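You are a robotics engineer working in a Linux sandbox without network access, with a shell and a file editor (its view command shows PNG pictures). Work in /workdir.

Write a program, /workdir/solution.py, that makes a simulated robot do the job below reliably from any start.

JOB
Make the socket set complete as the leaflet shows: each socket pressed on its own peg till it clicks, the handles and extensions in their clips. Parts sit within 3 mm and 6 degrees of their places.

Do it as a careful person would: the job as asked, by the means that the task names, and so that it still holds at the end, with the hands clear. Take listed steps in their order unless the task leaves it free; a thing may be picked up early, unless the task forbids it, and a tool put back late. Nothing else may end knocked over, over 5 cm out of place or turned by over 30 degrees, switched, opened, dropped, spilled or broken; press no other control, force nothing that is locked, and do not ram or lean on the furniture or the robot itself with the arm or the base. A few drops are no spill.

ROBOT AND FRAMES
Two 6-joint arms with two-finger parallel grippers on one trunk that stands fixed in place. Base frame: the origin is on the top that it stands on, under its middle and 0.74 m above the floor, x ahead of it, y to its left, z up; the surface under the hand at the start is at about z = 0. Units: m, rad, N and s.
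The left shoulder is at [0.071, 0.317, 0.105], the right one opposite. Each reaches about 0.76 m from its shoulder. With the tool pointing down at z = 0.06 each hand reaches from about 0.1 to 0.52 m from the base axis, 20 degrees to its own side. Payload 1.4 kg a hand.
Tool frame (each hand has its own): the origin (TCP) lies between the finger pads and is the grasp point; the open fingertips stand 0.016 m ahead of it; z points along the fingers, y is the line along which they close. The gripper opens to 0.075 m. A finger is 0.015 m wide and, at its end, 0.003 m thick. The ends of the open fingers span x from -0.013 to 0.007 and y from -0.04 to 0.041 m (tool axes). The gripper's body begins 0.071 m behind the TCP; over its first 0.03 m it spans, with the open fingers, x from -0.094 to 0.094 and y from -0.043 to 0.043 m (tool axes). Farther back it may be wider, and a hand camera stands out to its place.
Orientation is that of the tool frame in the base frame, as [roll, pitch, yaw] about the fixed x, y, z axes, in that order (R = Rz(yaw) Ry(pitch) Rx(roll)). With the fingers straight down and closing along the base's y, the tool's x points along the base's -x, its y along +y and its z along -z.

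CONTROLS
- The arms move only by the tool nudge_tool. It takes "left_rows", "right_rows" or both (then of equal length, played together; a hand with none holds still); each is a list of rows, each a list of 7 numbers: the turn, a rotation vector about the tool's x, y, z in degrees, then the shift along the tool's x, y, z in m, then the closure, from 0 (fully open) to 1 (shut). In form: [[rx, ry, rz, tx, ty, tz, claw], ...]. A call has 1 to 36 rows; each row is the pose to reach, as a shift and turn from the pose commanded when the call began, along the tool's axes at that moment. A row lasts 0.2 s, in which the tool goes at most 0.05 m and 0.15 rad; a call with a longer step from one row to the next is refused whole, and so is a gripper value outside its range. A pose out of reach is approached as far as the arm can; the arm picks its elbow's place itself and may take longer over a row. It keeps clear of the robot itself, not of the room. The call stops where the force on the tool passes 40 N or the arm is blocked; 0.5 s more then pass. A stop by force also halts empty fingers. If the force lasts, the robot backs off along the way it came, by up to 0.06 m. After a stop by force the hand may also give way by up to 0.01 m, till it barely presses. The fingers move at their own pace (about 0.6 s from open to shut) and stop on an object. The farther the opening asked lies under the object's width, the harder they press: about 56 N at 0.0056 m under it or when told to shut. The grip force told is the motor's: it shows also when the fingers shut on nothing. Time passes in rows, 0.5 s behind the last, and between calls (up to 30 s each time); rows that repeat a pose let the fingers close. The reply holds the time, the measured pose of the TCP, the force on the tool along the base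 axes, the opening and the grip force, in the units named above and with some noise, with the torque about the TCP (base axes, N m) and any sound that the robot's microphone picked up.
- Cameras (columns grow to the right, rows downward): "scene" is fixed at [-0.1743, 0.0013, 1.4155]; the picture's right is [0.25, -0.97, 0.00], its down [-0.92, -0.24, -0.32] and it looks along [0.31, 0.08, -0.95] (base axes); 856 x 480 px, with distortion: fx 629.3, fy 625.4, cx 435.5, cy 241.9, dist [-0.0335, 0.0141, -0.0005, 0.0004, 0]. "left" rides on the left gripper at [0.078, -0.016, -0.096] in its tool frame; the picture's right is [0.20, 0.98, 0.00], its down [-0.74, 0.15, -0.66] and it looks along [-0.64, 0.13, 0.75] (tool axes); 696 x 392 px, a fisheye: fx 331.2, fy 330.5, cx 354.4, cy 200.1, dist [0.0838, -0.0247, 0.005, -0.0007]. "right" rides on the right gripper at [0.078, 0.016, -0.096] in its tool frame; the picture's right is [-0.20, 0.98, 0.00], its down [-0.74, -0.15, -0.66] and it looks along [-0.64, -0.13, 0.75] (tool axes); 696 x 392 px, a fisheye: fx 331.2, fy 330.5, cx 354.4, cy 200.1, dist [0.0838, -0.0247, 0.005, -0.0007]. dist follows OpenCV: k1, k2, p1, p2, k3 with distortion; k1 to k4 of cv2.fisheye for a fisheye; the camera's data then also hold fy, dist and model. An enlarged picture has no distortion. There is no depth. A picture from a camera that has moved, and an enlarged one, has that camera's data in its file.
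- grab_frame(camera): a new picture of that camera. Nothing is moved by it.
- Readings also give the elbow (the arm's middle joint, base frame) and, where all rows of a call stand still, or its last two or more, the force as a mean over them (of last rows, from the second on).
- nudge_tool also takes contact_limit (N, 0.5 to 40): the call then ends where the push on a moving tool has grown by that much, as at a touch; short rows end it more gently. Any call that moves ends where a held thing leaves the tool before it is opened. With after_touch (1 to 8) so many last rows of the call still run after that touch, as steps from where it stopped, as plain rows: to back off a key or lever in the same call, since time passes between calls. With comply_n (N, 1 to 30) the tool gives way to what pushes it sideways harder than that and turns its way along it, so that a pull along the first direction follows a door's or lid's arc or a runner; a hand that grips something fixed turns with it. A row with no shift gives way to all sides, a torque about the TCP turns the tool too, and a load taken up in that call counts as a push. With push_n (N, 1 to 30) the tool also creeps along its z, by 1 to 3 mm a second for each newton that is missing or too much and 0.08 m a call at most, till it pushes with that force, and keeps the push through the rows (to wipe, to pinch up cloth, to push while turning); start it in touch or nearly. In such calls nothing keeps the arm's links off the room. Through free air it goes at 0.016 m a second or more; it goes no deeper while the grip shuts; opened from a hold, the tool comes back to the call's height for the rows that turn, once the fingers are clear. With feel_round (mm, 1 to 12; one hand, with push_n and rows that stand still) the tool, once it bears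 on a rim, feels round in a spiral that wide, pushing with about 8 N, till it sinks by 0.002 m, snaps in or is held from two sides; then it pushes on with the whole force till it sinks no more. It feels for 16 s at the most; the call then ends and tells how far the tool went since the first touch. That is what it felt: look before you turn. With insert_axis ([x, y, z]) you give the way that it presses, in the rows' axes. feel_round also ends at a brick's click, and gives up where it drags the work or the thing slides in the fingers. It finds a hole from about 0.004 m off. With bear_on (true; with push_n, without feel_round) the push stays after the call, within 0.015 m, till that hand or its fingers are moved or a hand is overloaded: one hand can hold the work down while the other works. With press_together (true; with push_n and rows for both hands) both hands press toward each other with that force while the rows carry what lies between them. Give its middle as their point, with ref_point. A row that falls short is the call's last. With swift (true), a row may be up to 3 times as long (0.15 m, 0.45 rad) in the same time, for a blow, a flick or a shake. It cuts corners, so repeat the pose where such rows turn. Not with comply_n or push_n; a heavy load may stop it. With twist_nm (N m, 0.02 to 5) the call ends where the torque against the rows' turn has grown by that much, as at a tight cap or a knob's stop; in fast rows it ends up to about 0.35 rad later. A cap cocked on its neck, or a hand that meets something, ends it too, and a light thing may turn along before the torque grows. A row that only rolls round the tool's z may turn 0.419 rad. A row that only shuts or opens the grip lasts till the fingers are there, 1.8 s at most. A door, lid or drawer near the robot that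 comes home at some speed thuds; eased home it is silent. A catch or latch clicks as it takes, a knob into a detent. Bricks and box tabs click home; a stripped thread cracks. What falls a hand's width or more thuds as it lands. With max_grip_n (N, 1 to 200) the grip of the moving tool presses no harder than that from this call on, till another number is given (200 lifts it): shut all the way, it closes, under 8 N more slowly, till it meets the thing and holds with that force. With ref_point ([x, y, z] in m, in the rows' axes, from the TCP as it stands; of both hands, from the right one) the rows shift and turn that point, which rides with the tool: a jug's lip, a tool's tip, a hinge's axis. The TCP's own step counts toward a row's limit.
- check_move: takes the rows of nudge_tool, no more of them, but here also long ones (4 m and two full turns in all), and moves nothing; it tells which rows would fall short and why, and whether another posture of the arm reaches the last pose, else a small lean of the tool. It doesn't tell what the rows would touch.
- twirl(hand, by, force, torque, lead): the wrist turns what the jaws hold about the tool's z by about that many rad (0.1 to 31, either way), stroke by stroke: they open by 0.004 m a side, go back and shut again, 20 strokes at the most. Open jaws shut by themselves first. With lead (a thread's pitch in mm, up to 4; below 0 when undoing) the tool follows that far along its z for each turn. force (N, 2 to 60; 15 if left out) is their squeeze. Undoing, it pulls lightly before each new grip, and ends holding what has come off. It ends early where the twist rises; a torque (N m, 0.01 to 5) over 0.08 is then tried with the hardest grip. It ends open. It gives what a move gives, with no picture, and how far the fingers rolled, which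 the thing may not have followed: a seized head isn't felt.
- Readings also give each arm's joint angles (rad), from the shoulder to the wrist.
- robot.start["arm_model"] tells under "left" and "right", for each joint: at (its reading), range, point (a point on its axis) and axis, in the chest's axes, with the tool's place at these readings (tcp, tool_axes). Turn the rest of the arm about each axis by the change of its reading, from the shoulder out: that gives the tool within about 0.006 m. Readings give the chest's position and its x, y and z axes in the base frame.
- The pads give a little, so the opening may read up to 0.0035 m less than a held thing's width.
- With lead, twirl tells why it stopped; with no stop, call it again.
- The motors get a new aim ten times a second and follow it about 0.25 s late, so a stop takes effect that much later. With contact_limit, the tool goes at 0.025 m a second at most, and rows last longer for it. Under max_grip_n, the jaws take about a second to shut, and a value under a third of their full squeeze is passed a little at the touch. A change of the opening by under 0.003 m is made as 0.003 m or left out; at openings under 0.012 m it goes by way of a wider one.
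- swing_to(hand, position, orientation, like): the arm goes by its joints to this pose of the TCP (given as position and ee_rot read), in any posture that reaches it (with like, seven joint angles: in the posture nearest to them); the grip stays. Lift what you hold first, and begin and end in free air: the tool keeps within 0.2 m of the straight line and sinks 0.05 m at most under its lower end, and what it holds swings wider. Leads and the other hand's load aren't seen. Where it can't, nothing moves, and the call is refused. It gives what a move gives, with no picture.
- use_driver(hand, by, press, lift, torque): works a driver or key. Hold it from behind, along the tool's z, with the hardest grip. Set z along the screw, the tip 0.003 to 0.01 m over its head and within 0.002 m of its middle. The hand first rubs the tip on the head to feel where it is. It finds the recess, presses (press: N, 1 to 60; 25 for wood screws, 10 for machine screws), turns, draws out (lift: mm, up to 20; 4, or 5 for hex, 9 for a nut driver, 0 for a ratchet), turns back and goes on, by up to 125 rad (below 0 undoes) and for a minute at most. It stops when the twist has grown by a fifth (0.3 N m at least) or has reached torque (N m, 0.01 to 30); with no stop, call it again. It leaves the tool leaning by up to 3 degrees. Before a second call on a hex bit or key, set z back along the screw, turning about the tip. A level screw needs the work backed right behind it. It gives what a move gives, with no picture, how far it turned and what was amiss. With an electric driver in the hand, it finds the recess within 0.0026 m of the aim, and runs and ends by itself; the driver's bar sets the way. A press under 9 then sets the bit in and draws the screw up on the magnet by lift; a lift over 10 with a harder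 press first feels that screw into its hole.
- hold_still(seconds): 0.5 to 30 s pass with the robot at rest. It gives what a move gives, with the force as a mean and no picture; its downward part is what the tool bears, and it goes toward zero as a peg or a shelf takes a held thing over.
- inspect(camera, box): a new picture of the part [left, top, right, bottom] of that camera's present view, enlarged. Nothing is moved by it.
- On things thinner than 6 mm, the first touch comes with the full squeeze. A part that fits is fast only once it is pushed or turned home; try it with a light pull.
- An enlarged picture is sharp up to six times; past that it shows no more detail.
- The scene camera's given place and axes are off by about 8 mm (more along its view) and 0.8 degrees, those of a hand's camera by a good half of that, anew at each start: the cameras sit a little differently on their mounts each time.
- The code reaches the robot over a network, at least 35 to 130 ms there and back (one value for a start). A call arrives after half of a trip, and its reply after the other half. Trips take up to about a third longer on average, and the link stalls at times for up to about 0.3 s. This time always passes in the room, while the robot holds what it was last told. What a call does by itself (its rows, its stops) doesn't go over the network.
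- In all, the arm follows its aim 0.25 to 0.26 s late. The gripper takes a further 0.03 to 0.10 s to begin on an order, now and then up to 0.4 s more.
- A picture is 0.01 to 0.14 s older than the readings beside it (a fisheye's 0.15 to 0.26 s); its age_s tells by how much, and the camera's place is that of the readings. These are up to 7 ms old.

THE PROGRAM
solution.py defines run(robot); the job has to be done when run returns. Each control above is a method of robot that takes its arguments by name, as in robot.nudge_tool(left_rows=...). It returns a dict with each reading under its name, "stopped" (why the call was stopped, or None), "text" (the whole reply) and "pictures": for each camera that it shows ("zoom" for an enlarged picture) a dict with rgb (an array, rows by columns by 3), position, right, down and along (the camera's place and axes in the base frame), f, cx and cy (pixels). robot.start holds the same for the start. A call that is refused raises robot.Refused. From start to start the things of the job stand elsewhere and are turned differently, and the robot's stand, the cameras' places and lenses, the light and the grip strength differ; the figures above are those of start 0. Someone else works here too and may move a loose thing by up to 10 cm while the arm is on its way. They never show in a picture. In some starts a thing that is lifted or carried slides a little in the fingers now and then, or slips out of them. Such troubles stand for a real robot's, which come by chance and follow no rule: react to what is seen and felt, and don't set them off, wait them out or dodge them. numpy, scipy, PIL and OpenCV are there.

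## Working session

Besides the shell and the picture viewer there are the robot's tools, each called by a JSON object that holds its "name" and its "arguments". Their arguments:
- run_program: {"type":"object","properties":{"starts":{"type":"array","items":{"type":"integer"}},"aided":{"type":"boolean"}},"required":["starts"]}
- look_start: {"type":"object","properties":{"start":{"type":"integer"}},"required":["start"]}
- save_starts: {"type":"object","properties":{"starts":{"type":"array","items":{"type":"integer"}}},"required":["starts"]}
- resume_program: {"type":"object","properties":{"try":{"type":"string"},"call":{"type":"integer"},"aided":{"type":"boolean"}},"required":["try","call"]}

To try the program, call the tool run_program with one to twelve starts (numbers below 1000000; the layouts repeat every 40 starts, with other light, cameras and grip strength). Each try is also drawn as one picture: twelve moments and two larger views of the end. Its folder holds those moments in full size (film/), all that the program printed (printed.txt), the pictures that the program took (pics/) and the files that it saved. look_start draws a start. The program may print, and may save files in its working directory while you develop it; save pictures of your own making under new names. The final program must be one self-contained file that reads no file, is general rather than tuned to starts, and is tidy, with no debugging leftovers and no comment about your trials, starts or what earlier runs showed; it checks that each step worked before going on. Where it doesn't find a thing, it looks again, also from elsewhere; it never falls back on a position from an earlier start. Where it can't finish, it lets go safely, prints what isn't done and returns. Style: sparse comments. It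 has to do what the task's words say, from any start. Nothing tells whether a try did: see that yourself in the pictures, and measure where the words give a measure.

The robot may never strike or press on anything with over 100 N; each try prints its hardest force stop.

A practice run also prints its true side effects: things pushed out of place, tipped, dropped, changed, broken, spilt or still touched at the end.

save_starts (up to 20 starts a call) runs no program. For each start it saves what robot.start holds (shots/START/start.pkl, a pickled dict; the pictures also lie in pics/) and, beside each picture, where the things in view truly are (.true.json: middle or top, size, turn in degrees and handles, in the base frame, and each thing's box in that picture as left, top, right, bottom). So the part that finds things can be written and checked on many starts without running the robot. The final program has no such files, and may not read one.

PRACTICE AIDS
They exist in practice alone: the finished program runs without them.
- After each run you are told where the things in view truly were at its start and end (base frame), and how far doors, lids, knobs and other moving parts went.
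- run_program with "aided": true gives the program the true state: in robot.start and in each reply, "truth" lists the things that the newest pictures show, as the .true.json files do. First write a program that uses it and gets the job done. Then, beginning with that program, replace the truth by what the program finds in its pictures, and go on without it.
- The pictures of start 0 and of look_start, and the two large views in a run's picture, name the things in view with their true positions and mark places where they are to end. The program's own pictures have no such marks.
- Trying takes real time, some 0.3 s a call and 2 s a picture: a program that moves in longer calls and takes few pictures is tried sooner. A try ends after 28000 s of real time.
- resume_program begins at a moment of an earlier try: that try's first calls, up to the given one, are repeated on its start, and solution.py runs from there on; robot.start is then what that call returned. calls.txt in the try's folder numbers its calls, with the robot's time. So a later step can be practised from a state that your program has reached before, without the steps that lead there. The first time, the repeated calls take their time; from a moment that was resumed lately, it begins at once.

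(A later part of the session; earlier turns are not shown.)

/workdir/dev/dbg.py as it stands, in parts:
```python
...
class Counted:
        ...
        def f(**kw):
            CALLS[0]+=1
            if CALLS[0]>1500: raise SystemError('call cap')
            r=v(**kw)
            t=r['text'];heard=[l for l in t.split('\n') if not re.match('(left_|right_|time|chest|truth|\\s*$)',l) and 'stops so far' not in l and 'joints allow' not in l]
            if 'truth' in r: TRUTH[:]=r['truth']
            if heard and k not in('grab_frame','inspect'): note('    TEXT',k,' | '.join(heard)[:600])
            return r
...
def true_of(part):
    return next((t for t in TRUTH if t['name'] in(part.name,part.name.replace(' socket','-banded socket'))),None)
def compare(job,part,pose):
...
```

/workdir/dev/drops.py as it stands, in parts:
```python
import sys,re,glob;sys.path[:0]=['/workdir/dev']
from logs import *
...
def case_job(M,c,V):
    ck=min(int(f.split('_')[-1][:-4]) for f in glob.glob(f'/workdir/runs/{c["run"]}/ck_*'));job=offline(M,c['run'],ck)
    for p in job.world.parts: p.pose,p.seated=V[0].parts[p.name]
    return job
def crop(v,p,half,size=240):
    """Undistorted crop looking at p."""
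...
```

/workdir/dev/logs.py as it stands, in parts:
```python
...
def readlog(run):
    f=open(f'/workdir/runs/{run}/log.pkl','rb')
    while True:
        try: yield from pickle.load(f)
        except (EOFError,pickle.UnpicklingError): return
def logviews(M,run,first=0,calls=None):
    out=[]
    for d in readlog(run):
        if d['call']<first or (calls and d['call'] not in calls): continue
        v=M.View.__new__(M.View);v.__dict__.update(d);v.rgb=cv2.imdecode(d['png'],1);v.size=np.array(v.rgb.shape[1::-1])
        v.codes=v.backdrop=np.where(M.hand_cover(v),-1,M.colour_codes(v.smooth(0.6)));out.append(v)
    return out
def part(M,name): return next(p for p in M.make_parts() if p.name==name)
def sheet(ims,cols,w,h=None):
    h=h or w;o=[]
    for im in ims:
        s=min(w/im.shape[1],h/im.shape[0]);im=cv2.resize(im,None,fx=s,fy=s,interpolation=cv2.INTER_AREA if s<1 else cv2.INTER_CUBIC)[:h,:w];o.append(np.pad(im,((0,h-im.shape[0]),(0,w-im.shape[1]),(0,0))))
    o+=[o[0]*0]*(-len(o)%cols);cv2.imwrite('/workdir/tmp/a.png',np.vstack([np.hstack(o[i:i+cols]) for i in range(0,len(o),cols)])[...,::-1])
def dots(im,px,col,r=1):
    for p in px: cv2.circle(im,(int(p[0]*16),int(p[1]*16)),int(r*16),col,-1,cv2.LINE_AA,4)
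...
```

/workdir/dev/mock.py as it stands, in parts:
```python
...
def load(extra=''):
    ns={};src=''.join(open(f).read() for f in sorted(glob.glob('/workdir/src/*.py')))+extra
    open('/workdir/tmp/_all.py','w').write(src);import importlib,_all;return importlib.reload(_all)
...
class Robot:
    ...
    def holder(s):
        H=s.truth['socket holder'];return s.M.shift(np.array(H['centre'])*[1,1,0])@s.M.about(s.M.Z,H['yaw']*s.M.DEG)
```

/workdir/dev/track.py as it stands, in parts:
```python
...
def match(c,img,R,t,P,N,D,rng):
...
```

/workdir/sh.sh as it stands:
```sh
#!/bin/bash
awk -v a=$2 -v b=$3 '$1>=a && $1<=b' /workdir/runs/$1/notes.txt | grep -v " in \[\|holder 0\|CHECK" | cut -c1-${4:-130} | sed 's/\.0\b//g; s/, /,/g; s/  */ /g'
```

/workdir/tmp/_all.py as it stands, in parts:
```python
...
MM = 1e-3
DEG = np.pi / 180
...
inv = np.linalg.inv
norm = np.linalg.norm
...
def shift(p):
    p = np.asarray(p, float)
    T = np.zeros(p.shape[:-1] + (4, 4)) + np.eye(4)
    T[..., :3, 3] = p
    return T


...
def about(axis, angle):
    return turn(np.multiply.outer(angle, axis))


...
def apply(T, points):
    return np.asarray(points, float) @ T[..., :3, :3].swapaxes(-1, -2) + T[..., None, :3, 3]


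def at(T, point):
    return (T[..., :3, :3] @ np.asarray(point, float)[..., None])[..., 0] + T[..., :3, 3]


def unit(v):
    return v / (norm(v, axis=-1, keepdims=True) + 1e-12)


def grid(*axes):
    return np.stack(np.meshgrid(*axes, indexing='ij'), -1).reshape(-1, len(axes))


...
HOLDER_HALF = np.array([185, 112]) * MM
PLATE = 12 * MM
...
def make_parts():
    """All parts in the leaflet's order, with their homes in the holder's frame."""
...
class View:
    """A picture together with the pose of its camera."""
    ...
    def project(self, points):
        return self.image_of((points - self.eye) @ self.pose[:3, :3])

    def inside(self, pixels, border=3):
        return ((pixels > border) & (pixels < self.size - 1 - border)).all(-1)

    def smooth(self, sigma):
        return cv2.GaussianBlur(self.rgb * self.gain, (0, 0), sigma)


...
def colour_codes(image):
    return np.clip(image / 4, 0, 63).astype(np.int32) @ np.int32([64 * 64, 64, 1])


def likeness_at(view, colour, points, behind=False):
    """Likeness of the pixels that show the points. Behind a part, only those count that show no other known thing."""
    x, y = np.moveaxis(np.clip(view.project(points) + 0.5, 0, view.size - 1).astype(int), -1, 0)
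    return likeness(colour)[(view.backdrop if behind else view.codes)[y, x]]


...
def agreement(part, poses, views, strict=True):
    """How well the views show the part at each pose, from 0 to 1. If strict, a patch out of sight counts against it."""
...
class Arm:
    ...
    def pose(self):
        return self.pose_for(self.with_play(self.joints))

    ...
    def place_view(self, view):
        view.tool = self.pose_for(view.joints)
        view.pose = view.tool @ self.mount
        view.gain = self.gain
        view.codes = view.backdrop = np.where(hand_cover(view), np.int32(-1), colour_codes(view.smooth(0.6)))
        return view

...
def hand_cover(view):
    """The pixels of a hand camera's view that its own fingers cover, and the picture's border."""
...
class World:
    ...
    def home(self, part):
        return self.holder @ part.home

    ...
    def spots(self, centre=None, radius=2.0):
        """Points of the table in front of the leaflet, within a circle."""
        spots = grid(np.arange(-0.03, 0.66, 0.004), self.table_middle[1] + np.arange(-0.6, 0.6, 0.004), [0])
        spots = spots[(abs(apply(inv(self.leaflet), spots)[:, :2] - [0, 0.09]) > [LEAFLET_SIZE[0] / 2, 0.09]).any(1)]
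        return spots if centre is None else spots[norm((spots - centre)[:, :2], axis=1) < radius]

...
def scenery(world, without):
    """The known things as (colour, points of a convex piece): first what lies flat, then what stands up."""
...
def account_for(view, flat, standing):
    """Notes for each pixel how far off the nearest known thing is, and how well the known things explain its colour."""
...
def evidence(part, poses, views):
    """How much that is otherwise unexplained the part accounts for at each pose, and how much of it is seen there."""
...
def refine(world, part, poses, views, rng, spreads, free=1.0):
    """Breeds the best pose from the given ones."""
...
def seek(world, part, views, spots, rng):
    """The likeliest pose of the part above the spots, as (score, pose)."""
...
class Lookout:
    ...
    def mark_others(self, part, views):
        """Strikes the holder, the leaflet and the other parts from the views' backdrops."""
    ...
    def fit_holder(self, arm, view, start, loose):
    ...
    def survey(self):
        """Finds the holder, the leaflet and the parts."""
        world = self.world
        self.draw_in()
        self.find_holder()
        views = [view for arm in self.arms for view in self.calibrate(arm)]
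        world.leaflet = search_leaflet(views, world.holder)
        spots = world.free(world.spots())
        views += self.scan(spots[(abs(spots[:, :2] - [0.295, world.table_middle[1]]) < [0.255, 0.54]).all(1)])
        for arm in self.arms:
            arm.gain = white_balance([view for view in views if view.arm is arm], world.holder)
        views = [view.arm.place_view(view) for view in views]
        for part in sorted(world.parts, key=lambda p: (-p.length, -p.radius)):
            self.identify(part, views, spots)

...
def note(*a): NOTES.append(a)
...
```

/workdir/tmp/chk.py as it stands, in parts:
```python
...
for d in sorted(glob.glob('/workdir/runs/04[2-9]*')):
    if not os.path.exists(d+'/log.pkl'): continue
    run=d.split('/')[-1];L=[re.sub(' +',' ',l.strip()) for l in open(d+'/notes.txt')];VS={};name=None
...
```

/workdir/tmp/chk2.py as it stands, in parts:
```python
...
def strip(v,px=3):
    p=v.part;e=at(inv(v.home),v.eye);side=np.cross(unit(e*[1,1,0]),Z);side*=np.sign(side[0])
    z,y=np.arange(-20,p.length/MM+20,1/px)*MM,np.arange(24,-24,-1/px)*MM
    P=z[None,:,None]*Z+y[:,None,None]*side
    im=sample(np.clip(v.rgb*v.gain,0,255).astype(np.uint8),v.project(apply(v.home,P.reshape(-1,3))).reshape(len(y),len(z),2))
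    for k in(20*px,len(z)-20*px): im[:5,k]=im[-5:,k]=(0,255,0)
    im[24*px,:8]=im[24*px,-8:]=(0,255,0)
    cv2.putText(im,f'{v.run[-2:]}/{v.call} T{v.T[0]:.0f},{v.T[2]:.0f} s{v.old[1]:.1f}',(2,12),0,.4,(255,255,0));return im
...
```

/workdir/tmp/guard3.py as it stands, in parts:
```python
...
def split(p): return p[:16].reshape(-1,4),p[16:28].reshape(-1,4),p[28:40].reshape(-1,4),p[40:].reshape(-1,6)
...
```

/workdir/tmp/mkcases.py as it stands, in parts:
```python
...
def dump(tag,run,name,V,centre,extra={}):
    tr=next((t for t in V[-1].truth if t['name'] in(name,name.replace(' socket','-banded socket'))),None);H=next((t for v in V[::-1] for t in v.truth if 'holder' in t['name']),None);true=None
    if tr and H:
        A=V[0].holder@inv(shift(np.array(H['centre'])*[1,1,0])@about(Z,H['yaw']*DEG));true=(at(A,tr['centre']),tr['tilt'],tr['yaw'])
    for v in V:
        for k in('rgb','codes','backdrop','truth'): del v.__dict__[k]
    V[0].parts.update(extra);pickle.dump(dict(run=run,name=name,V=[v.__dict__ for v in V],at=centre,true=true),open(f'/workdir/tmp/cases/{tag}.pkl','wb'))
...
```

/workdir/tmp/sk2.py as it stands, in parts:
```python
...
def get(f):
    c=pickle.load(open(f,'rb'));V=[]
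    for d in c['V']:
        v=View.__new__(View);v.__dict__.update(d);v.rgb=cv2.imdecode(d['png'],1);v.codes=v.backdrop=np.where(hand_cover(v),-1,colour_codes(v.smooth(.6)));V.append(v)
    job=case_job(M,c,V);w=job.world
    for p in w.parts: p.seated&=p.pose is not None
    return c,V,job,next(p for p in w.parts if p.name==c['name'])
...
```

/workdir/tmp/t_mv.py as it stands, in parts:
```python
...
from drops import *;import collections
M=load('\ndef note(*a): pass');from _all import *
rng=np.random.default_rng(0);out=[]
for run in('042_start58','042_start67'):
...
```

```bash
cd /workdir && cat dev/x6.py; grep -n "missed" runs/044*/notes.txt | head -20
```

```text
class Again(Exception): pass
class Lab(Job):
    def release(self,arm,spare):
        if self.more: raise Again()
        Job.release(self,arm,spare)
    more=0
    def seat_tool(self,arm):
        part=arm.held;hold=arm.hold;pose=part.pose
        for self.more in (2,1,0):
            e=self.rng2.uniform(-4,6)*bool(self.more);arm.hold=hold@shift(-Z*e*MM);note('TRIAL',part.name,e)
            try: Job.seat_tool(self,arm)
            except Again:
                arm.look();compare(self,part,arm.pose@arm.hold);part.pose=pose
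                try: arm.line(raised(arm.pose,20*MM))
                except Trouble: self.more=0;raise
            except Trouble: self.more=0;raise
def run(robot):
    t=time.time();robot=Counted(robot)
    try:
        job=Lab(robot);JOB[:]=[job];w=job.world
        seed=int(abs(robot.start['left_position'][1])*1e4)+7;job.rng2=np.random.default_rng(seed)
        job.survey();S,R,P,L=w.parts[16:]
        for k,part in enumerate([S,R,P,L]*3):
            if part.seated: part.lose()
            job.put_home(part)
            if CALLS[0]>800: break
        job.withdraw()
    except Exception: print(traceback.format_exc()[-420:])
    save();print('real',round(time.time()-t),'calls',CALLS[0])
runs/044_start44/notes.txt:282:363 TROUBLE missed the short extension
runs/044_start44/notes.txt:306:401 TROUBLE missed the short extension
runs/044_start44/notes.txt:355:480 TROUBLE missed the short extension
runs/044_start44/notes.txt:378:517 TROUBLE missed the short extension
runs/044_start44/notes.txt:401:555 TROUBLE missed the short extension
runs/044_start55/notes.txt:287:369 TROUBLE missed the short extension
runs/044_start58/notes.txt:470:609 TROUBLE missed the short extension
runs/044_start61/notes.txt:275:354 TROUBLE missed the short extension
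runs/044_start61/notes.txt:319:415 TROUBLE missed the short extension
```

```bash
cd /workdir && ./sh.sh 044_start44 340 405 170; ./sh.sh 044_start61 335 440 170
```

```text
344 seek short extension [48.3,49.4] [226,81.4,32.2] [0,-1,0.1]
356 seek short extension [44.1,45.3] [245.4,66.9,32.6] [0.1,-1,-0.1]
356 VS est [0.2,-3,2.1] true [-0.9,-0,0.5] tilt 15 yaw -90
356 LEG short extension left 6.56 rest
358 spot short extension 0.58 1.31 [-7,2.3,0]
358 VS est [-2.9,-5.8,2.1] true [-0.9,-0,0.5] tilt 15 yaw -90
362 width left -16 [-9,8.9,-2.4] [109.6,0,-142.8]
363 TROUBLE missed the short extension
381 seek short extension [55,54.2] [224.5,74.7,26.4] [-0.1,-1,0]
393 seek short extension [46.9,47.9] [244.5,66.2,32.8] [0.1,-1,-0.1]
393 VS est [0.8,-3.9,2.3] true [0.1,-0,0.5] tilt 15 yaw -90
393 LEG short extension left 6.05 rest
395 spot short extension 0.62 1.3 [-13,-0.4,0]
395 VS est [0.1,-11.7,2.3] true [0.1,-0,0.5] tilt 15 yaw -90
400 width left -16 [-9.4,10.4,1.5] [109.6,0,-142.8]
401 TROUBLE missed the short extension
340 seek short extension [34.9,34.3] [269.7,-241.3,27.8] [0.2,-1,-0.1]
348 seek short extension [36.3,36.2] [269.6,-244.3,27.5] [0,-1,-0]
348 VS est [0.7,-0,-3] true [-1.2,-0.9,0.5] tilt 15 yaw -92
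348 LEG short extension right 4.71 rest
350 spot short extension 0.5 1.13 [-5,-4.9,0]
350 VS est [5.3,-2.5,-3] true [-1.2,-0.9,0.5] tilt 15 yaw -92
353 width right 3.4 [1.4,3.8,1.4] [0,105,0]
354 TROUBLE missed the short extension
370 seek short extension [39,36.8] [248,-234.1,36.7] [0.1,1,-0.1]
378 seek short extension [39.7,38.8] [265.9,-244.5,31.5] [0.1,-1,-0.1]
378 VS est [0.8,-3.7,1] true [-1.2,-0.9,0.5] tilt 15 yaw -91
378 LEG short extension right 4.44 rest
380 spot short extension 0.52 1.25 [-1.1,-5.2,0]
380 VS est [5.9,-9.6,1] true [-1.2,-0.9,0.5] tilt 15 yaw -91
383 width right 1.6 [-5.9,6.1,-0.1] [-0,90,0]
384 TROUBLE something slipped out of the right hand
399 seek short extension [35,32.7] [258.2,-243,23.7] [0,1,-0.1]
407 seek short extension [34.7,33] [269,-235.5,25.5] [-0,1,-0]
407 VS est [-8.1,-0.5,-5] true [-0.5,0.3,0.5] tilt 15 yaw -92
407 LEG short extension right 2.3 rest
409 spot short extension 0.52 1.25 [-9,1.6,0]
409 VS est [-9.8,-10.6,-5] true [-0.5,0.3,0.5] tilt 15 yaw -92
414 width right 4.6 [0.9,-10.8,-3.8] [127.3,0,-127.3]
415 TROUBLE missed the short extension
431 seek short extension [41.3,38.7] [267.2,-243.6,31.3] [0.2,-1,-0.1]
439 seek short extension [40.2,39.8] [266.3,-243.9,32.3] [0.2,-1,-0.1]
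439 VS est [0.3,-3.3,1.8] true [-0.5,1.3,0.5] tilt 45 yaw -90
439 LEG short extension right 3.68 rest
```

```bash
cd /workdir && cat > tmp/sp1.py <<'E'
from sys import path,argv;path[:0]=['/workdir/dev']
from drops import *
M=load('\ndef note(*a): pass');from _all import *
ims=[]
for run,call in [('044_start44',358),('044_start44',395),('044_start61',350),('044_start61',380)]:
    v=logviews(M,run,calls=[call])[0];p=part(M,'short extension');pose=v.parts[p.name][0]
    job=case_job(M,dict(run=run),[v]);w=job.world;w.holder=v.holder
    for q in w.parts: q.seated&=q.pose is not None
    p=next(q for q in w.parts if q.name==p.name)
    account_for(v,*scenery(w,p))
    im,proj=crop(v,at(w.home(p),Z*.045),.075,400)
    new=refine(w,p,pose[None],[v],np.random.default_rng(0),np.geomspace(2*MM,.5*MM,5),free=[1,1,0,0,0,1])
    for T,col in((w.home(p),(0,255,0)),(new,(255,0,0))):
        dots(im,proj(apply(T,np.outer(np.linspace(0,.09,10),Z))),col,2)
        print(run,call,[np.round(x*1e6) for x in evidence(p,T[None],[v])])
    rgb=v.rgb;g=v.gain;v.rgb=np.repeat(v.explained[...,None]*255,3,2);v.gain=1;im2,_=crop(v,at(w.home(p),Z*.045),.075,400)
    ims+=[im,im2]
sheet(ims,4,400)
E
python tmp/sp1.py
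```

```text
044_start44 358 [array([360.]), array([1358.])]
044_start44 358 [array([778.]), array([1301.])]
044_start44 395 [array([397.]), array([1361.])]
044_start44 395 [array([791.]), array([1298.])]
044_start61 350 [array([278.]), array([1137.])]
044_start61 350 [array([559.]), array([1140.])]
044_start61 380 [array([138.]), array([1284.])]
044_start61 380 [array([624.]), array([1282.])]
```

View /workdir/tmp/a.png

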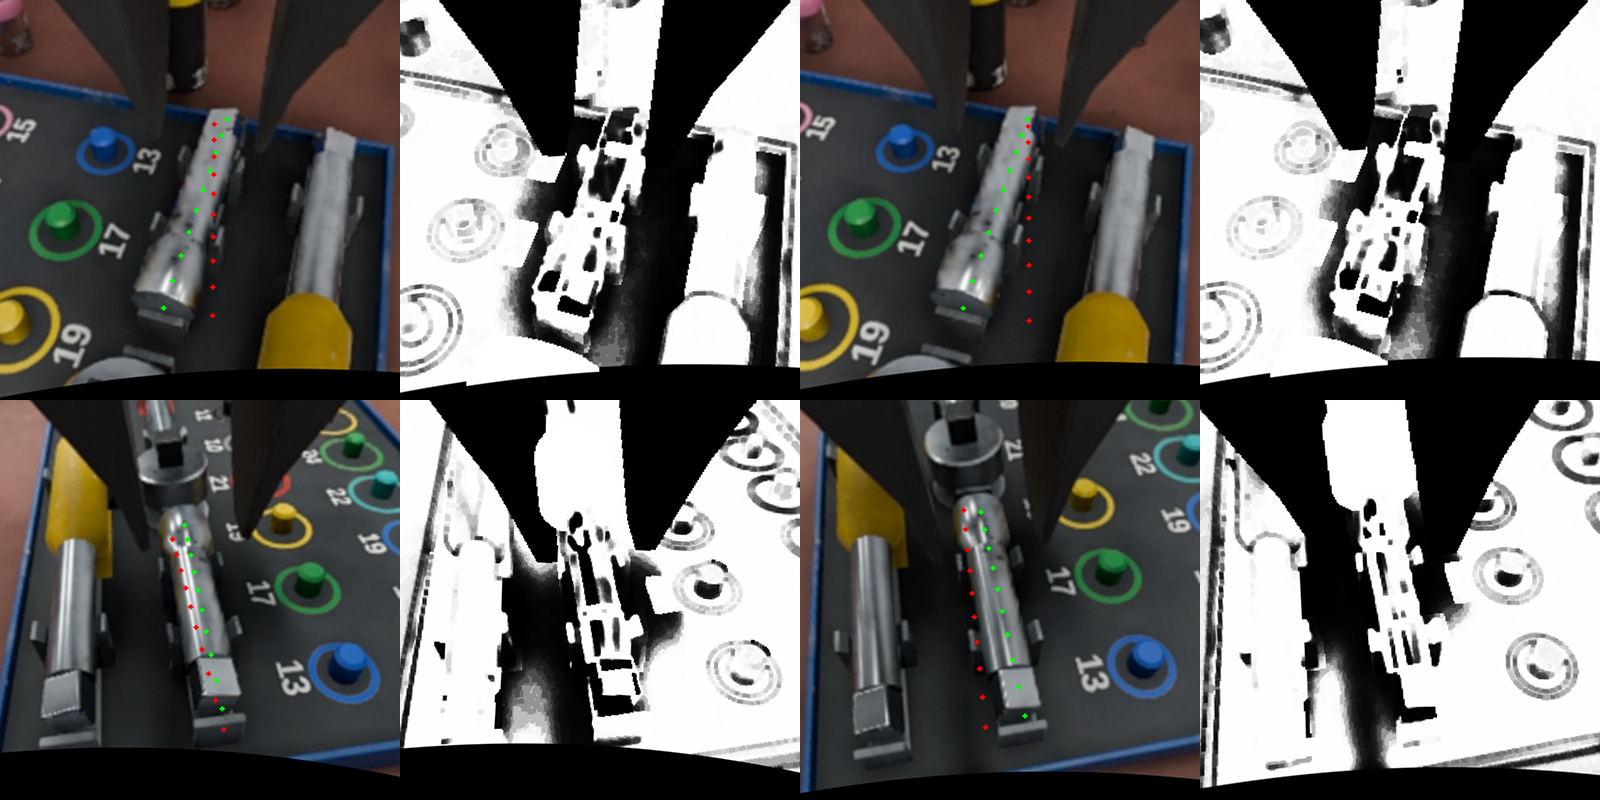

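```bash
cd /workdir && python tmp/mkcases.py 044 2>&1 | tail -3; ls tmp/cases | wc -l; cat > tmp/sp2.py <<'E'
from sys import path,argv;path[:0]=['/workdir/dev']
from drops import *
M=load('\ndef note(*a): pass');from _all import *
for run,call in [('044_start44',358),('044_start61',350),('044_start55',365),('044_start58',605)]:
    V=[v for v in logviews(M,run,calls=range(call-3,call+3)) if not v.zoom]
    for v in V[:1]:
        px=v.project(apply(v.holder,grid(np.arange(-.17,.17,.002),[-.061,-.06,-.059,-.015,.04],[PLATE])));ok=v.inside(px);x,y=px[ok].astype(int).T
        c=v.smooth(.6)[y,x][v.codes[y,x]>=0];c=c[(c.max(1)-c.min(1)<12)];c=c[np.argsort(c.sum(1))]
        print(run,[np.round(c[int(f*len(c))]).astype(int).tolist() for f in(.02,.1,.25,.5,.75,.9)])
E
python tmp/sp2.py
```

```text
141
044_start44 [[24, 25, 27], [27, 28, 29], [30, 30, 31], [34, 35, 36], [44, 46, 48], [61, 62, 63]]
044_start61 [[28, 31, 33], [53, 57, 58], [64, 67, 67], [94, 97, 99], [170, 172, 173], [194, 195, 196]]
044_start55 [[20, 19, 20], [22, 22, 22], [29, 30, 29], [36, 36, 36], [42, 42, 42], [54, 54, 55]]
044_start58 [[21, 23, 25], [24, 27, 28], [33, 35, 35], [58, 59, 61], [78, 81, 81], [111, 115, 117]]
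```

```bash
cd /workdir && cat > tmp/sk3.py <<'E'
"""Seek on all cases with variants given as python statements; writes a json of results."""
from sys import path,argv;path[:0]=['/workdir/dev','/workdir/tmp']
from sk2 import *
import json,multiprocessing as mp
exec(argv[2],M.__dict__)
def one(f):
    c,V,job,part=get(f);w=job.world;spots=w.spots(c['at'],.12);rng=np.random.default_rng(1)
    s,pose=M.seek(w,part,V,spots,rng);m=at(pose,Z*part.length/2);e=a=None
    if c['true']:
        e=norm(m-c['true'][0])/MM;a=np.degrees(np.arccos(pose[2,2]))-c['true'][1] if isinstance(part,Socket) else (np.degrees(np.arctan2(pose[1,2],pose[0,2]))-c['true'][2]+180)%360-180
    part.pose=pose;other=next(p for p in make_parts() if p.name==('short extension','grey socket','black socket')[len(V)%3]);n=M.seek(w,other,V,spots,rng)[0]
    return f.split('/')[-1][:-4],dict(name=part.name,s=float(s),e=e,a=a,n=float(n),other=other.name,pose=pose.tolist())
if __name__=='__main__':
    F=sorted(glob.glob('/workdir/tmp/cases/*.pkl'));t=time.time()
    if len(argv)>3: F=[f for f in F if re.search(argv[3],f.split('/')[-1]+' '+pickle.load(open(f,'rb'))['name'])]
    with mp.Pool(2) as p: R=dict(p.map(one,F,1))
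    json.dump(R,open(f'/workdir/tmp/sk_{argv[1]}.json','w'));print(round(time.time()-t),'s')
E
cat > tmp/sk4.py <<'E'
import json,sys,numpy as np
R=[json.load(open(f'/workdir/tmp/sk_{t}.json')) for t in sys.argv[1:]]
for t,r in zip(sys.argv[1:],R):
    for kind in('short','long','spinner','ratchet','socket'):
        v=[x for x in r.values() if kind in x['name']];e=np.array([x['e'] for x in v if x['e'] is not None]);s=np.array([x['s'] for x in v])
        if len(v): print(t,kind,len(v),'e50,80',np.round(np.percentile(e,[50,80]),1),'e>6:',(e>6).sum(),'a>15:',sum(abs(x['a'])>15 for x in v if x['a'] is not None),'s',np.round(np.sort(s)[:4],2),round(np.median(s),2))
    print(t,'neg',np.round(np.sort([x['n'] for x in r.values()])[::-1][[0,1,2,3,5,8,12,20][:len(r)//4]],2))
E
export OMP_NUM_THREADS=1 OPENBLAS_NUM_THREADS=1; (python tmp/sk3.py base 'pass' > tmp/sk_base.out 2>&1; cat tmp/sk_base.out; python tmp/sk4.py base)
```

```text
Still running in the background as job /tmp/bash_jobs.1000/fb6611ed660b (pid 28978).
```

```bash
cd /workdir && cat /tmp/bash_jobs.1000/fb6611ed660b/stdout; export OMP_NUM_THREADS=1 OPENBLAS_NUM_THREADS=1; (python tmp/sk3.py dark 'SHADES["plate"]=[(26,27,28),(42,43,44),(50,52,53)]' ; python tmp/sk4.py dark) > tmp/sk_dark.out 2>&1 &
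sleep 1; python - <<'E'
import json
r=json.load(open('/workdir/tmp/sk_base.json'))
print([(k,v['name'][:8],round(v['s'],2),round(v['e']),round(v['a'])) for k,v in r.items() if v['e'] is not None and (v['e']>6 or abs(v['a'])>15)])
print([(k,v['other'][:5],round(v['n'],2)) for k,v in r.items() if v['n']>.22])
E
```

```text
746 s
base short 32 e50,80 [4.4 7.5] e>6: 10 a>15: 11 s [0.2  0.29 0.32 0.35] 0.45
base long 14 e50,80 [3.7 6.7] e>6: 5 a>15: 4 s [0.22 0.34 0.35 0.41] 0.5
base spinner 18 e50,80 [3.  4.1] e>6: 0 a>15: 0 s [0.36 0.4  0.42 0.44] 0.55
base ratchet 15 e50,80 [6.  9.2] e>6: 8 a>15: 0 s [0.32 0.33 0.33 0.39] 0.42
base socket 62 e50,80 [2.4 3.2] e>6: 1 a>15: 1 s [0.29 0.31 0.31 0.34] 0.45
base neg [0.51 0.49 0.43 0.42 0.39 0.37 0.33 0.28]
[('42_67_0636', 'short ex', 0.37, 2, -179), ('42_76_0746', 'short ex', 0.29, 3, -174), ('44_44_0356', 'short ex', 0.42, 29, -163), ('44_44_0393', 'short ex', 0.45, 9, 9), ('44_44_0473', 'short ex', 0.39, 8, 17), ('44_44_0510', 'short ex', 0.47, 3, -173), ('44_44_0578', 'ratchet ', 0.39, 8, -3), ('44_50_0343', 'short ex', 0.52, 3, -179), ('44_50_0441', 'ratchet ', 0.42, 6, 3), ('44_50_0683', 'long ext', 0.35, 9, -177), ('44_50_0809', 'short ex', 0.44, 7, -174), ('44_52_0350', 'short ex', 0.32, 6, -176), ('44_52_0444', 'ratchet ', 0.33, 6, 0), ('44_52_0723', 'long ext', 0.34, 6, 1), ('44_55_0744', 'long ext', 0.41, 7, -177), ('44_55_0777', 'long ext', 0.48, 7, -177), ('44_58_0232', 'ratchet ', 0.32, 17, -1), ('44_58_0281', 'ratchet ', 0.39, 25, 1), ('44_58_0602', 'short ex', 0.43, 6, 178), ('44_58_0640', 'short ex', 0.45, 7, 4), ('44_58_0736', 'ratchet ', 0.42, 8, 1), ('44_61_0378', 'short ex', 0.37, 8, 13), ('44_61_0407', 'short ex', 0.35, 10, 3), ('44_61_0538', 'ratchet ', 0.41, 9, 1), ('44_61_0774', 'long ext', 0.22, 8, -178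), ('a20', 'short ex', 0.44, 10, 21), ('a28', 'short ex', 0.2, 216, -107), ('a31', 'white so', 0.39, 7, 28), ('a34', 'ratchet ', 0.33, 9, 1)]
[('42_50_0789', 'grey ', 0.3), ('42_50_0833', 'black', 0.25), ('42_50_0949', 'black', 0.3), ('42_58_0474', 'grey ', 0.29), ('42_58_0620', 'black', 0.26), ('44_44_0356', 'short', 0.29), ('44_44_0393', 'short', 0.35), ('44_44_0434', 'grey ', 0.27), ('44_44_0473', 'black', 0.26), ('44_44_0510', 'short', 0.25), ('44_44_0549', 'grey ', 0.26), ('44_44_0578', 'grey ', 0.51), ('44_44_0708', 'short', 0.42), ('44_44_0751', 'short', 0.39), ('44_52_0581', 'black', 0.37), ('44_52_0630', 'grey ', 0.23), ('44_55_0361', 'black', 0.35), ('44_55_0394', 'short', 0.34), ('44_55_0487', 'short', 0.29), ('44_55_0631', 'short', 0.39), ('44_55_0744', 'black', 0.27), ('44_58_0281', 'grey ', 0.31), ('44_58_0494', 'black', 0.38), ('44_58_0640', 'short', 0.28), ('44_58_0673', 'grey ', 0.43), ('44_58_0785', 'short', 0.25), ('44_61_0378', 'black', 0.23), ('44_61_0439', 'black', 0.22), ('44_61_0677', 'black', 0.38), ('a01', 'short', 0.23), ('a02', 'black', 0.26), ('a06', 'black', 0.33), ('a07', 'black', 0.49), ('a09', 'black', 0.3), ('a16', 'black', 0.25), ('a22', 'grey ', 0.28), ('a37', 'grey ', 0.24)]
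```

```bash
cd /workdir && cat > tmp/mkspots.py <<'E'
from sys import path,argv;path[:0]=['/workdir/dev']
from drops import *;import os
M=load('\ndef note(*a): pass');from _all import *
out=[]
for d in sorted(sum([glob.glob(f'/workdir/runs/{a}*') for a in argv[1:]],[])):
    if not os.path.exists(d+'/log.pkl'): continue
    run=d.split('/')[-1];stray={};calls={}
    for l in open(d+'/notes.txt'):
        l=re.sub(' +',' ',l.strip());c,_,t=l.partition(' ');c=int(c)
        if t.startswith('seek'): stray[t[5:t.index(' [')]]=True
        elif t.startswith('identify'):
            m=re.match(r'identify (.*) ([\d.]+)$',t)
            if m and float(m[2])>4.5: stray[m[1]]=False
        elif t.startswith('spot'):
            n=re.match(r'spot ([a-z ]*) ',t)[1]
            if stray.get(n): calls[c]=n
    for v in logviews(M,run,calls=set(calls)):
        name=calls[v.call];tr=next((t for t in v.truth if t['name'] in(name,name.replace(' socket','-banded socket'))),None);H=next((t for t in v.truth if 'holder' in t['name']),None)
        if not(tr and H): continue
        A=v.holder@inv(shift(np.array(H['centre'])*[1,1,0])@about(Z,H['yaw']*DEG))
        for k in('rgb','codes','backdrop','truth'): del v.__dict__[k]
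        out.append(dict(run=run,name=name,V=[v.__dict__],true=at(A,tr['centre']),call=v.call))
pickle.dump(out,open('/workdir/tmp/spots.pkl','wb'));print(len(out))
E
python tmp/mkspots.py 042 043 044; cat tmp/sk_dark.out
```

```text
86
```

```bash
cd /workdir && cat > tmp/sp3.py <<'E'
from sys import path,argv;path[:0]=['/workdir/dev','/workdir/tmp']
from sk2 import *
exec(argv[1],M.__dict__)
R={}
for c in pickle.load(open('/workdir/tmp/spots.pkl','rb')):
    d=c['V'][0];v=View.__new__(View);v.__dict__.update(d);v.rgb=cv2.imdecode(d['png'],1);v.codes=v.backdrop=np.where(hand_cover(v),-1,colour_codes(v.smooth(.6)))
    job=case_job(M,c,[v]);w=job.world;w.holder=v.holder
    for p in w.parts: p.seated&=p.pose is not None
    p=next(p for p in w.parts if p.name==c['name']);v.arm=next(a for a in job.arms if a.hand==v.hand)
    fit=job.fit_holder(v.arm,v,w.holder,False)
    if fit: v.pose=w.holder@inv(fit.pose)@v.pose
    M.account_for(v,*M.scenery(w,p))
    new=M.refine(w,p,p.pose[None],[v],np.random.default_rng(0),np.geomspace(2*MM,.5*MM,5),free=[1,1,0,0,0,1])
    t,s=M.evidence(p,new[None],[v])
    def err(T):
        e=(at(T,Z*p.length/2)-c['true'])*[1,1,0]
        return abs(e@unit(np.cross(Z,T[:3,2])))/MM if isinstance(p,Tool) else norm(e)/MM
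    on=(abs(at(inv(w.holder),p.middle)[:2])<HOLDER_HALF).all()
    R.setdefault((bool(on),p.name.split()[0] if isinstance(p,Tool) else 'socket'),[]).append(f'{err(p.pose):.0f}>{err(new):.0f}({t[0]/s[0]*10:.0f})')
for k,v in sorted(R.items()): print(k,' '.join(v))
E
export OMP_NUM_THREADS=1; python tmp/sp3.py pass; python tmp/sp3.py 'SHADES["plate"]=[(26,27,28),(42,43,44),(50,52,53)]'
```

```text
(False, 'ratchet') 9>10(6) 10>8(7)
(False, 'short') 76>76(7) 219>246(5) 206>185(5)
(False, 'socket') 2>5(6) 0>1(7) 0>1(7) 1>1(7) 1>1(7) 2>5(6) 3>7(5)
(True, 'long') 0>2(4) 0>3(5) 1>5(3) 2>11(5) 5>7(3) 1>1(3) 1>2(4) 1>9(4)
(True, 'ratchet') 2>6(7) 13>6(6) 9>7(6) 0>1(4) 0>4(5) 2>3(4) 2>2(5) 2>1(3) 0>0(5) 1>1(4) 1>0(5) 1>1(5) 2>1(5) 0>1(5)
(True, 'short') 2>3(7) 28>32(5) 30>27(7) 29>27(7) 54>56(6) 3>8(6) 2>3(7) 2>6(6) 4>3(6) 2>0(7) 1>1(4) 1>5(5) 0>5(5) 3>2(5) 3>5(6) 4>4(6) 2>1(4) 6>17(7) 3>0(4) 0>5(6) 1>5(7) 5>5(6) 1>5(7) 4>8(5) 5>10(3) 2>5(4) 1>4(7) 1>3(5) 3>13(7) 1>10(5) 5>11(3)
(True, 'socket') 2>4(6) 1>2(4) 2>1(6) 1>1(5) 2>4(5) 4>3(6) 1>3(6) 1>2(4)
(True, 'spinner') 0>3(7) 2>0(5) 0>4(5) 1>1(5) 1>1(3) 1>1(5) 1>2(5) 0>4(5) 0>0(7) 0>3(4) 0>4(4) 0>4(4) 0>4(4)
(False, 'ratchet') 9>10(6) 10>8(7)
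(False, 'short') 76>75(6) 219>246(5) 206>185(5)
(False, 'socket') 2>5(6) 0>1(7) 0>1(7) 1>1(7) 1>1(7) 2>5(6) 3>7(5)
(True, 'long') 0>1(4) 0>3(4) 1>0(3) 2>6(3) 5>2(3) 1>1(3) 1>2(4) 1>5(3)
(True, 'ratchet') 2>6(6) 13>7(6) 9>7(6) 0>0(4) 0>2(5) 2>5(4) 2>2(5) 2>0(3) 0>0(4) 1>1(4) 1>1(5) 1>2(5) 2>1(5) 0>1(5)
(True, 'short') 2>3(6) 28>25(3) 30>31(4) 29>31(4) 54>58(5) 3>7(5) 2>1(6) 2>0(6) 4>3(6) 2>1(6) 1>1(4) 1>4(4) 0>1(4) 3>2(5) 3>2(4) 4>2(4) 2>4(3) 6>3(4) 3>2(3) 0>1(5) 1>4(7) 5>2(6) 1>0(6) 4>5(3) 5>0(3) 2>5(4) 1>0(6) 1>3(5) 3>7(4) 1>7(3) 5>6(2)
(True, 'socket') 2>1(4) 1>2(4) 2>1(6) 1>0(3) 2>4(4) 4>0(6) 1>2(4) 1>1(2)
(True, 'spinner') 0>1(5) 2>0(5) 0>4(5) 1>1(5) 1>2(4) 1>1(5) 1>2(5) 0>4(4) 0>0(7) 0>2(4) 0>2(4) 0>2(4) 0>0(5)
```

```bash
cd /workdir && sleep 420; cat tmp/sk_dark.out
```

```text
(no output)
```

```bash
cd /workdir && grep -h "TEXT" runs/0[34]*/notes.txt | sed 's/^[0-9]* *TEXT [a-z_]* //' | sed 's/[0-9.]\+/N/g' | cut -c1-90 | sort | uniq -c | sort -rn | head -24; grep -n "pop" runs/*/notes.txt | cut -c1-120 | head; cat tmp/sk_dark.out
```

```text
    289 heard: snap
     27 right hand out of reach, approached as far as the arm can: row N (row N: the arm would mee
     21 left hand out of reach, approached as far as the arm can: row N (row N: the arm would meet
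     14 stopped in row N (left hand): the held thing left the tool; the commanded pose is now the 
     13 stopped in row N (right hand): the held thing left the tool; the commanded pose is now the
      9 stopped in row N (right hand): the force on the tool passed its limit at N N (the readings
      6 the right forearm leant on something, up to N N | stopped in row N (right hand): the arm w
      6 the right forearm leant on something, up to N N
      2 the left tool went since the first touch: [-N, -N, N]
      2 stopped in row N (left hand): the force on the tool passed its limit at N N (the readings 
      2 heard: thud
      1 the right tool went since the first touch: [N, N, N]
      1 the left tool went since the first touch: [N, -N, -N] | heard: snap | stopped in row N (le
      1 stopped in row N (right hand): the arm was blocked (arm near the robot's body); the comman
      1 stopped (left hand): the held thing left the tool; the commanded pose is now the measured 
      1 right hand out of reach, approached as far as the arm can: row N (row N: joint N at its en
      1 left hand out of reach, approached as far as the arm can: row N (row N: the arm can't take
      1 heard: snap | stopped in row N (right hand): the force on the tool passed its limit at N N
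      1 heard: pop
runs/042_start43/notes.txt:311:424     TEXT nudge_tool heard: pop
```

```bash
cd /workdir && ./sh.sh 042_start43 405 450 150; grep -l "leant on" runs/04*/notes.txt; grep -n "leant on" runs/04*/notes.txt | cut -c1-150 | head -12
```

```text
410 seek black socket [36.7,39.5,25,36.3,36.2,27.4] [373.9,-90.6,33.5] [0,-0.3,-0.9]
418 seek black socket [37.2,41.2,25.7,36.9,26.6,26.9] [373.4,-86,31.5] [-0,-0.1,-1]
418 VS est [-57.6,19.9,0.5] true [-59.6,20.8,0] tilt 0 yaw 47
418 LEG black socket right 6.25 rest
420 spot black socket 0.12 0.78 [2.2,-4,-0]
420 VS est [-53.7,21.7,0.5] true [-59.6,20.8,0] tilt 0 yaw 47
423 width right -5 [0.1,-3.9,-1.6] [-0,50,0]
424 TEXT nudge_tool heard: pop
441 seek black socket [44.3,39.9,35.2,43,31,38.6] [212,-585,11.8] [-0.5,-0.9,-0.2]
447 seek black socket [43.7,38,38.7,42.4,35.6,33.8] [213,-581.7,12] [-0.5,-0.9,-0.2]
447 VS est [433.5,-154.1,-19] true [-58.6,20.8,0] tilt 0 yaw 38
447 LEG black socket right 7.31 rest
449 spot black socket 0.5 1.81 [2.2,2.9,0]
449 VS est [431.1,-151,-19] true [-58.6,20.8,0] tilt 0 yaw 38
```

```bash
cd /workdir && sleep 100; cat tmp/sk_dark.out; python - <<'E'
import json
r=json.load(open('/workdir/tmp/sk_dark.json'))
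print([(k,v['name'][:8],round(v['s'],2),round(v['e']),round(v['a'])) for k,v in r.items() if v['e'] is not None and (v['e']>6 or abs(v['a'])>15)])
print([(k,v['other'][:5],round(v['n'],2)) for k,v in r.items() if v['n']>.22])
E
```

```text
Traceback (most recent call last):
  File "<stdin>", line 2, in <module>
FileNotFoundError: [Errno 2] No such file or directory: '/workdir/tmp/sk_dark.json'
```

```bash
cd /workdir && ps aux | grep sk3 | head -4; ls runs | grep -v "^04" | tail -14; for d in runs/03[6-9]* runs/040*; do echo -n "$d $(tail -1 $d/printed.txt 2>/dev/null| cut -c1-40) $(ls $d | grep -c log.pkl); "; done
```

```text
agent    29206  0.0  0.0   4320  2676 ?        S    08:52   0:00 grep sk3
032_start73
033_start73
034_start73
035_start40
035_start46
035_start52
035_start55
036_start52
037_start44
037_start61
037_start76
037_start86
037_start92
037_start95
runs/036_start52 153.56514501571655 0; runs/037_start44 real 247 calls 115 1; runs/037_start61 real 243 calls 114 1; runs/037_start76 real 271 calls 123 1; runs/037_start86 real 1146 calls 1151 1; runs/037_start92 real 238 calls 114 1; runs/037_start95 real 246 calls 120 1; runs/040_start44 real 1056 calls 1001 1; runs/040_start61 real 931 calls 884 1; runs/040_start76 real 823 calls 730 1; runs/040_start86 real 1001 calls 1001 1; runs/040_start92 real 810 calls 723 1; runs/040_start95 real 1036 calls 1001 1; 
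```

```bash
cd /workdir && cat > tmp/au1.py <<'E'
from sys import path,argv;path[:0]=['/workdir/dev']
from drops import *;import os
M=load('\ndef note(*a): pass');from _all import *
for d in sorted(sum([glob.glob(f'/workdir/runs/{a}*') for a in argv[1:]],[])):
    run=d.split('/')[-1]
    if not os.path.exists(d+'/log.pkl'): continue
    L=[(x['call'],sum(s for _,s in x['parts'].values())) for x in readlog(run) if x['parts'] and not x['zoom'] and not x['held'] and x['opening']<.008 and x['holder'] is not None]
    for tag,calls in(('pos',[c for c,n in L if n>=14][-4:]),('neg',[c for c,n in L if n==0][4:8])):
        V=logviews(M,run,calls=set(calls))
        if not V: continue
        job=case_job(M,dict(run=run),V);w=job.world;w.holder=V[-1].holder if tag=='pos' else w.holder
        for p in w.parts: p.seated&=p.pose is not None
        for v in V:
            v.arm=next(a for a in job.arms if a.hand==v.hand);v.gain=v.arm.gain;v.codes=np.where(hand_cover(v),-1,colour_codes(v.smooth(.6)))
            if tag=='neg': v.arm.place_view(v)
            fit=job.fit_holder(v.arm,v,w.holder,False)
            if fit: v.pose=w.holder@inv(fit.pose)@v.pose
        o=[]
        for p in w.parts[:16]:
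            job.mark_others(p,V);o.append(f"{agreement(p,w.home(p)[None],V,strict=False)[0]*100:.0f}"+('' if p.seated==(tag=='pos') else '*'))
        print(run[1:3],run[-2:],tag,' '.join(o))
E
export OMP_NUM_THREADS=1; python tmp/au1.py 040 042; cat tmp/sk_dark.out
```

```text
40 44 pos 2 2 2 2 9 30 49 71 2 2 2 2 18 27 27 28
40 44 neg 6 7 7 9 24 20 25 8 9 12 13 13 5 7 6 3
40 61 pos 79 79 77 27 16 42 35 28 77 10* 80 13 58 59 62 58
40 61 neg 2 5 4 3 5 7 2 2 13 13 13 27 4 4 3 2
40 76 pos 76 76 79 47 25 48 40 12 73 62 79 34 30 30 43 47
40 76 neg 7 7 5 5 23 22 8 5 11 13 12 26 5 5 6 3
40 86 pos 51 50 54 30 22 5 15 2 59 59 72 40 4* 23 18 16
40 86 neg 10 10 9 9 10 14 8 5 13 11 12 40 5 5 4 2
40 92 pos 77 64 64 55 25 50 37 12 71 46 70 20 36 50 50 47
40 92 neg 4 7 11 14 21 23 11 6 11 12 13 23 5 5 6 4
40 95 pos 74 79 79 62 70 76 67 5* 58 76 65 43 45 28 42 4*
40 95 neg 6 7 8 7 7 4 2 2 13 14 14 11 4 2 2 2
42 50 pos 61 74 82 63 22 56 35 12 66 69 84 39 68 64 65 60
42 50 neg 11 10 10 8 8 4 3 2 13 12 12 33 5 4 2 2
42 58 pos 71 66 81 53 30 57 54 29 68 66 83 50 54 38 55 56
42 58 neg 2 2 8 8 17 16 24 12 3 2 10 16 5 5 6 6
42 67 pos 76 72 85 68 19 53 52 22 82 68 85 56 28 30 30 29
42 67 neg 3 7 9 10 14 16 8 8 5 11 12 23 5 5 4 4
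42 76 pos 75 84 84 68 26 50 35 38 74 66 83 39 30 29 29 27
42 76 neg 7 7 5 6 21 20 8 6 11 19 12 29 5 5 6 2
```

```bash
cd /workdir && cat tmp/sk_dark.out; python - <<'E'
import json
r=json.load(open('/workdir/tmp/sk_dark.json'))
print([(k,v['name'][:8],round(v['s'],2),round(v['e']),round(v['a'])) for k,v in r.items() if v['e'] is not None and (v['e']>6 or abs(v['a'])>15)])
print([(k,v['other'][:5],round(v['n'],2)) for k,v in r.items() if v['n']>.22])
E
```

```text
Traceback (most recent call last):
  File "<stdin>", line 2, in <module>
FileNotFoundError: [Errno 2] No such file or directory: '/workdir/tmp/sk_dark.json'
```

```bash
cd /workdir && while pgrep -f sk3.py >/dev/null; do sleep 5; done; sleep 2; cat tmp/sk_dark.out; cat > tmp/sk5.py <<'E'
import json,sys
r=json.load(open(f'/workdir/tmp/sk_{sys.argv[1]}.json'))
print(' '.join(f"{k}:{v['name'][:5]},{v['s']:.2f},{v['e']:.0f},{v['a']:.0f}" for k,v in r.items() if v['e'] is not None and (v['e']>6 or abs(v['a'])>15)))
print(' '.join(f"{k}:{v['other'][:1]}{v['n']*100:.0f}" for k,v in r.items() if v['n']>.22))
E
python tmp/sk5.py dark
```

```text
814 s
dark short 32 e50,80 [3.4 5.1] e>6: 4 a>15: 9 s [0.15 0.28 0.3  0.34] 0.44
dark long 14 e50,80 [3.7 6.5] e>6: 5 a>15: 4 s [0.22 0.34 0.36 0.41] 0.5
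dark spinner 18 e50,80 [2.9 3.9] e>6: 1 a>15: 0 s [0.36 0.4  0.41 0.44] 0.55
dark ratchet 15 e50,80 [5.2 9.1] e>6: 6 a>15: 0 s [0.32 0.32 0.34 0.39] 0.41
dark socket 62 e50,80 [2.  2.8] e>6: 1 a>15: 1 s [0.23 0.23 0.23 0.24] 0.42
dark neg [0.43 0.4  0.37 0.37 0.31 0.28 0.24 0.2 ]
42_76_0746:short,0.28,5,-179 44_44_0393:short,0.45,3,180 44_44_0510:short,0.46,3,-174 44_44_0578:ratch,0.39,9,-0 44_50_0343:short,0.51,3,-179 44_50_0683:long ,0.36,10,-176 44_50_0809:short,0.44,6,-175 44_52_0350:short,0.34,9,-180 44_52_0444:ratch,0.32,8,1 44_52_0581:spinn,0.36,7,0 44_52_0723:long ,0.34,6,1 44_55_0744:long ,0.41,7,-177 44_55_0777:long ,0.47,6,-177 44_58_0232:ratch,0.32,17,-1 44_58_0281:ratch,0.39,25,1 44_61_0407:short,0.30,5,-179 44_61_0538:ratch,0.39,9,1 44_61_0774:long ,0.22,9,-177 a20:short,0.39,6,178 a28:short,0.15,217,-108 a31:white,0.32,8,31 a34:ratch,0.34,9,1
42_50_0789:g24 42_50_0833:b24 42_58_0474:g29 44_44_0578:g40 44_44_0708:s37 44_44_0751:s34 44_50_0343:g23 44_55_0487:s28 44_58_0281:g31 44_58_0494:b37 44_58_0673:g43 44_58_0785:s25 a01:s23 a07:b29 a22:g28
```

```bash
cd /workdir && ls runs/042_start43 | head -8 | tr '\n' ' '; ls runs/042_start43/pics | wc -l; ls runs/042_start43/pics | grep -E "^(44[0-9]|45[0-1])" | tr '\n' ' '; python - <<'E'
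import json,numpy as np
r=json.load(open('/workdir/tmp/sk_dark.json'))
print([(k,v['name'][:10],round(v['s'],2)) for k,v in r.items() if v['s']<.31])
E
```

```text
calls.txt ck_120.pkl ck_143.pkl ck_223.pkl ck_239.pkl ck_270.pkl ck_287.pkl ck_305.pkl 344
444_left.json 444_left.png 446_left.json 446_left.png 450_right.json 450_right.png [('42_50_0789', 'deep blue ', 0.24), ('42_58_0348', 'brown sock', 0.3), ('42_67_0246', 'purple soc', 0.26), ('42_67_0520', 'deep yello', 0.3), ('42_76_0279', 'teal socke', 0.3), ('42_76_0453', 'white sock', 0.23), ('42_76_0746', 'short exte', 0.28), ('44_61_0407', 'short exte', 0.3), ('44_61_0774', 'long exten', 0.22), ('a07', 'deep green', 0.28), ('a14', 'deep green', 0.25), ('a18', 'black sock', 0.23), ('a27', 'deep green', 0.27), ('a28', 'short exte', 0.15), ('a33', 'deep red s', 0.23)]
```

```bash
cd /workdir && python - <<'E'
import cv2,numpy as np
a=[cv2.imread(f'/workdir/runs/042_start43/pics/{n}.png') for n in('446_left','450_right')]
cv2.imwrite('/workdir/tmp/a.png',np.hstack(a))
E
ls runs/042_start43/pics | grep png | sed -n '95,125p' | tr '\n' ' '
```

```text
301_right.png 312_right.png 319_zoom.png 321_right.png 331_right.png 338_zoom.png 340_right.png 350_right.png 357_zoom.png 359_right.png 373_right.png 379_zoom.png 381_right.png 393_right.png 400_zoom.png 402_right.png 416_right.png 422_zoom.png 424_right.png 434_left.png 444_left.png 446_left.png 450_right.png 452_right.png 454_right.png 456_right.png 458_right.png 461_right.png 463_right.png 465_right.png 467_right.png 
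```

View /workdir/tmp/a.png

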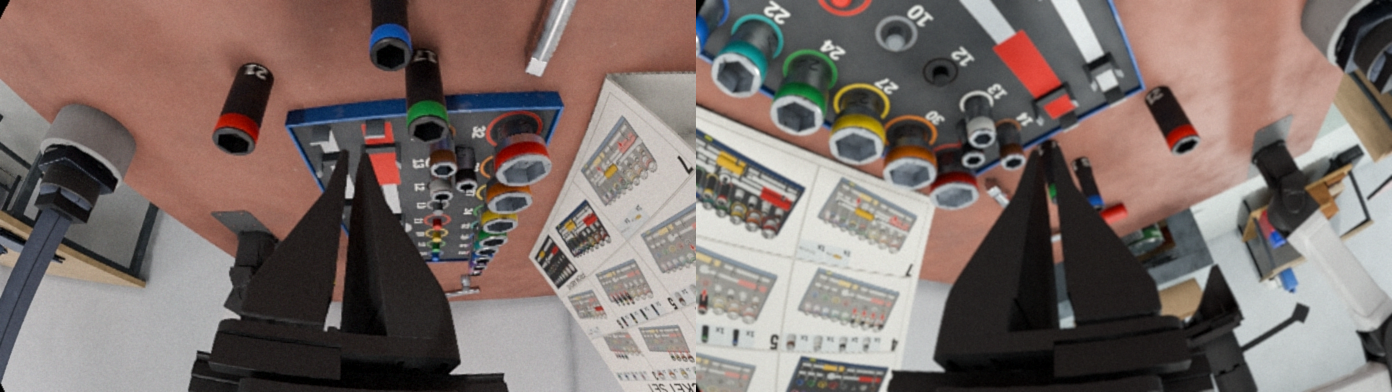

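```bash
cd /workdir && python - <<'E'
import cv2,numpy as np,glob,json
F=sorted(glob.glob('/workdir/runs/042_start43/pics/*.json'),key=lambda f:int(f.split('/')[-1].split('_')[0]))
out=[]
for f in F:
    d=json.load(open(f));n=int(f.split('/')[-1].split('_')[0])
    if 470<n<560 and 'zoom' not in f and np.linalg.norm(np.array(d['position'])[:2]-[.212,-.585])<.2: out.append(f)
print([f.split('/')[-1] for f in out])
a=[cv2.imread(f[:-4]+'png') for f in out[-2:]]
cv2.imwrite('/workdir/tmp/a.png',np.hstack(a))
E
```

```text
['478_right.json', '481_right.json', '483_right.json', '485_right.json', '487_right.json', '491_right.json', '493_right.json', '495_right.json', '497_right.json', '509_right.json', '515_right.json', '517_right.json', '521_right.json', '523_right.json', '526_right.json', '529_right.json', '540_right.json', '542_right.json', '548_right.json', '550_right.json', '552_right.json', '554_right.json', '556_right.json']
```

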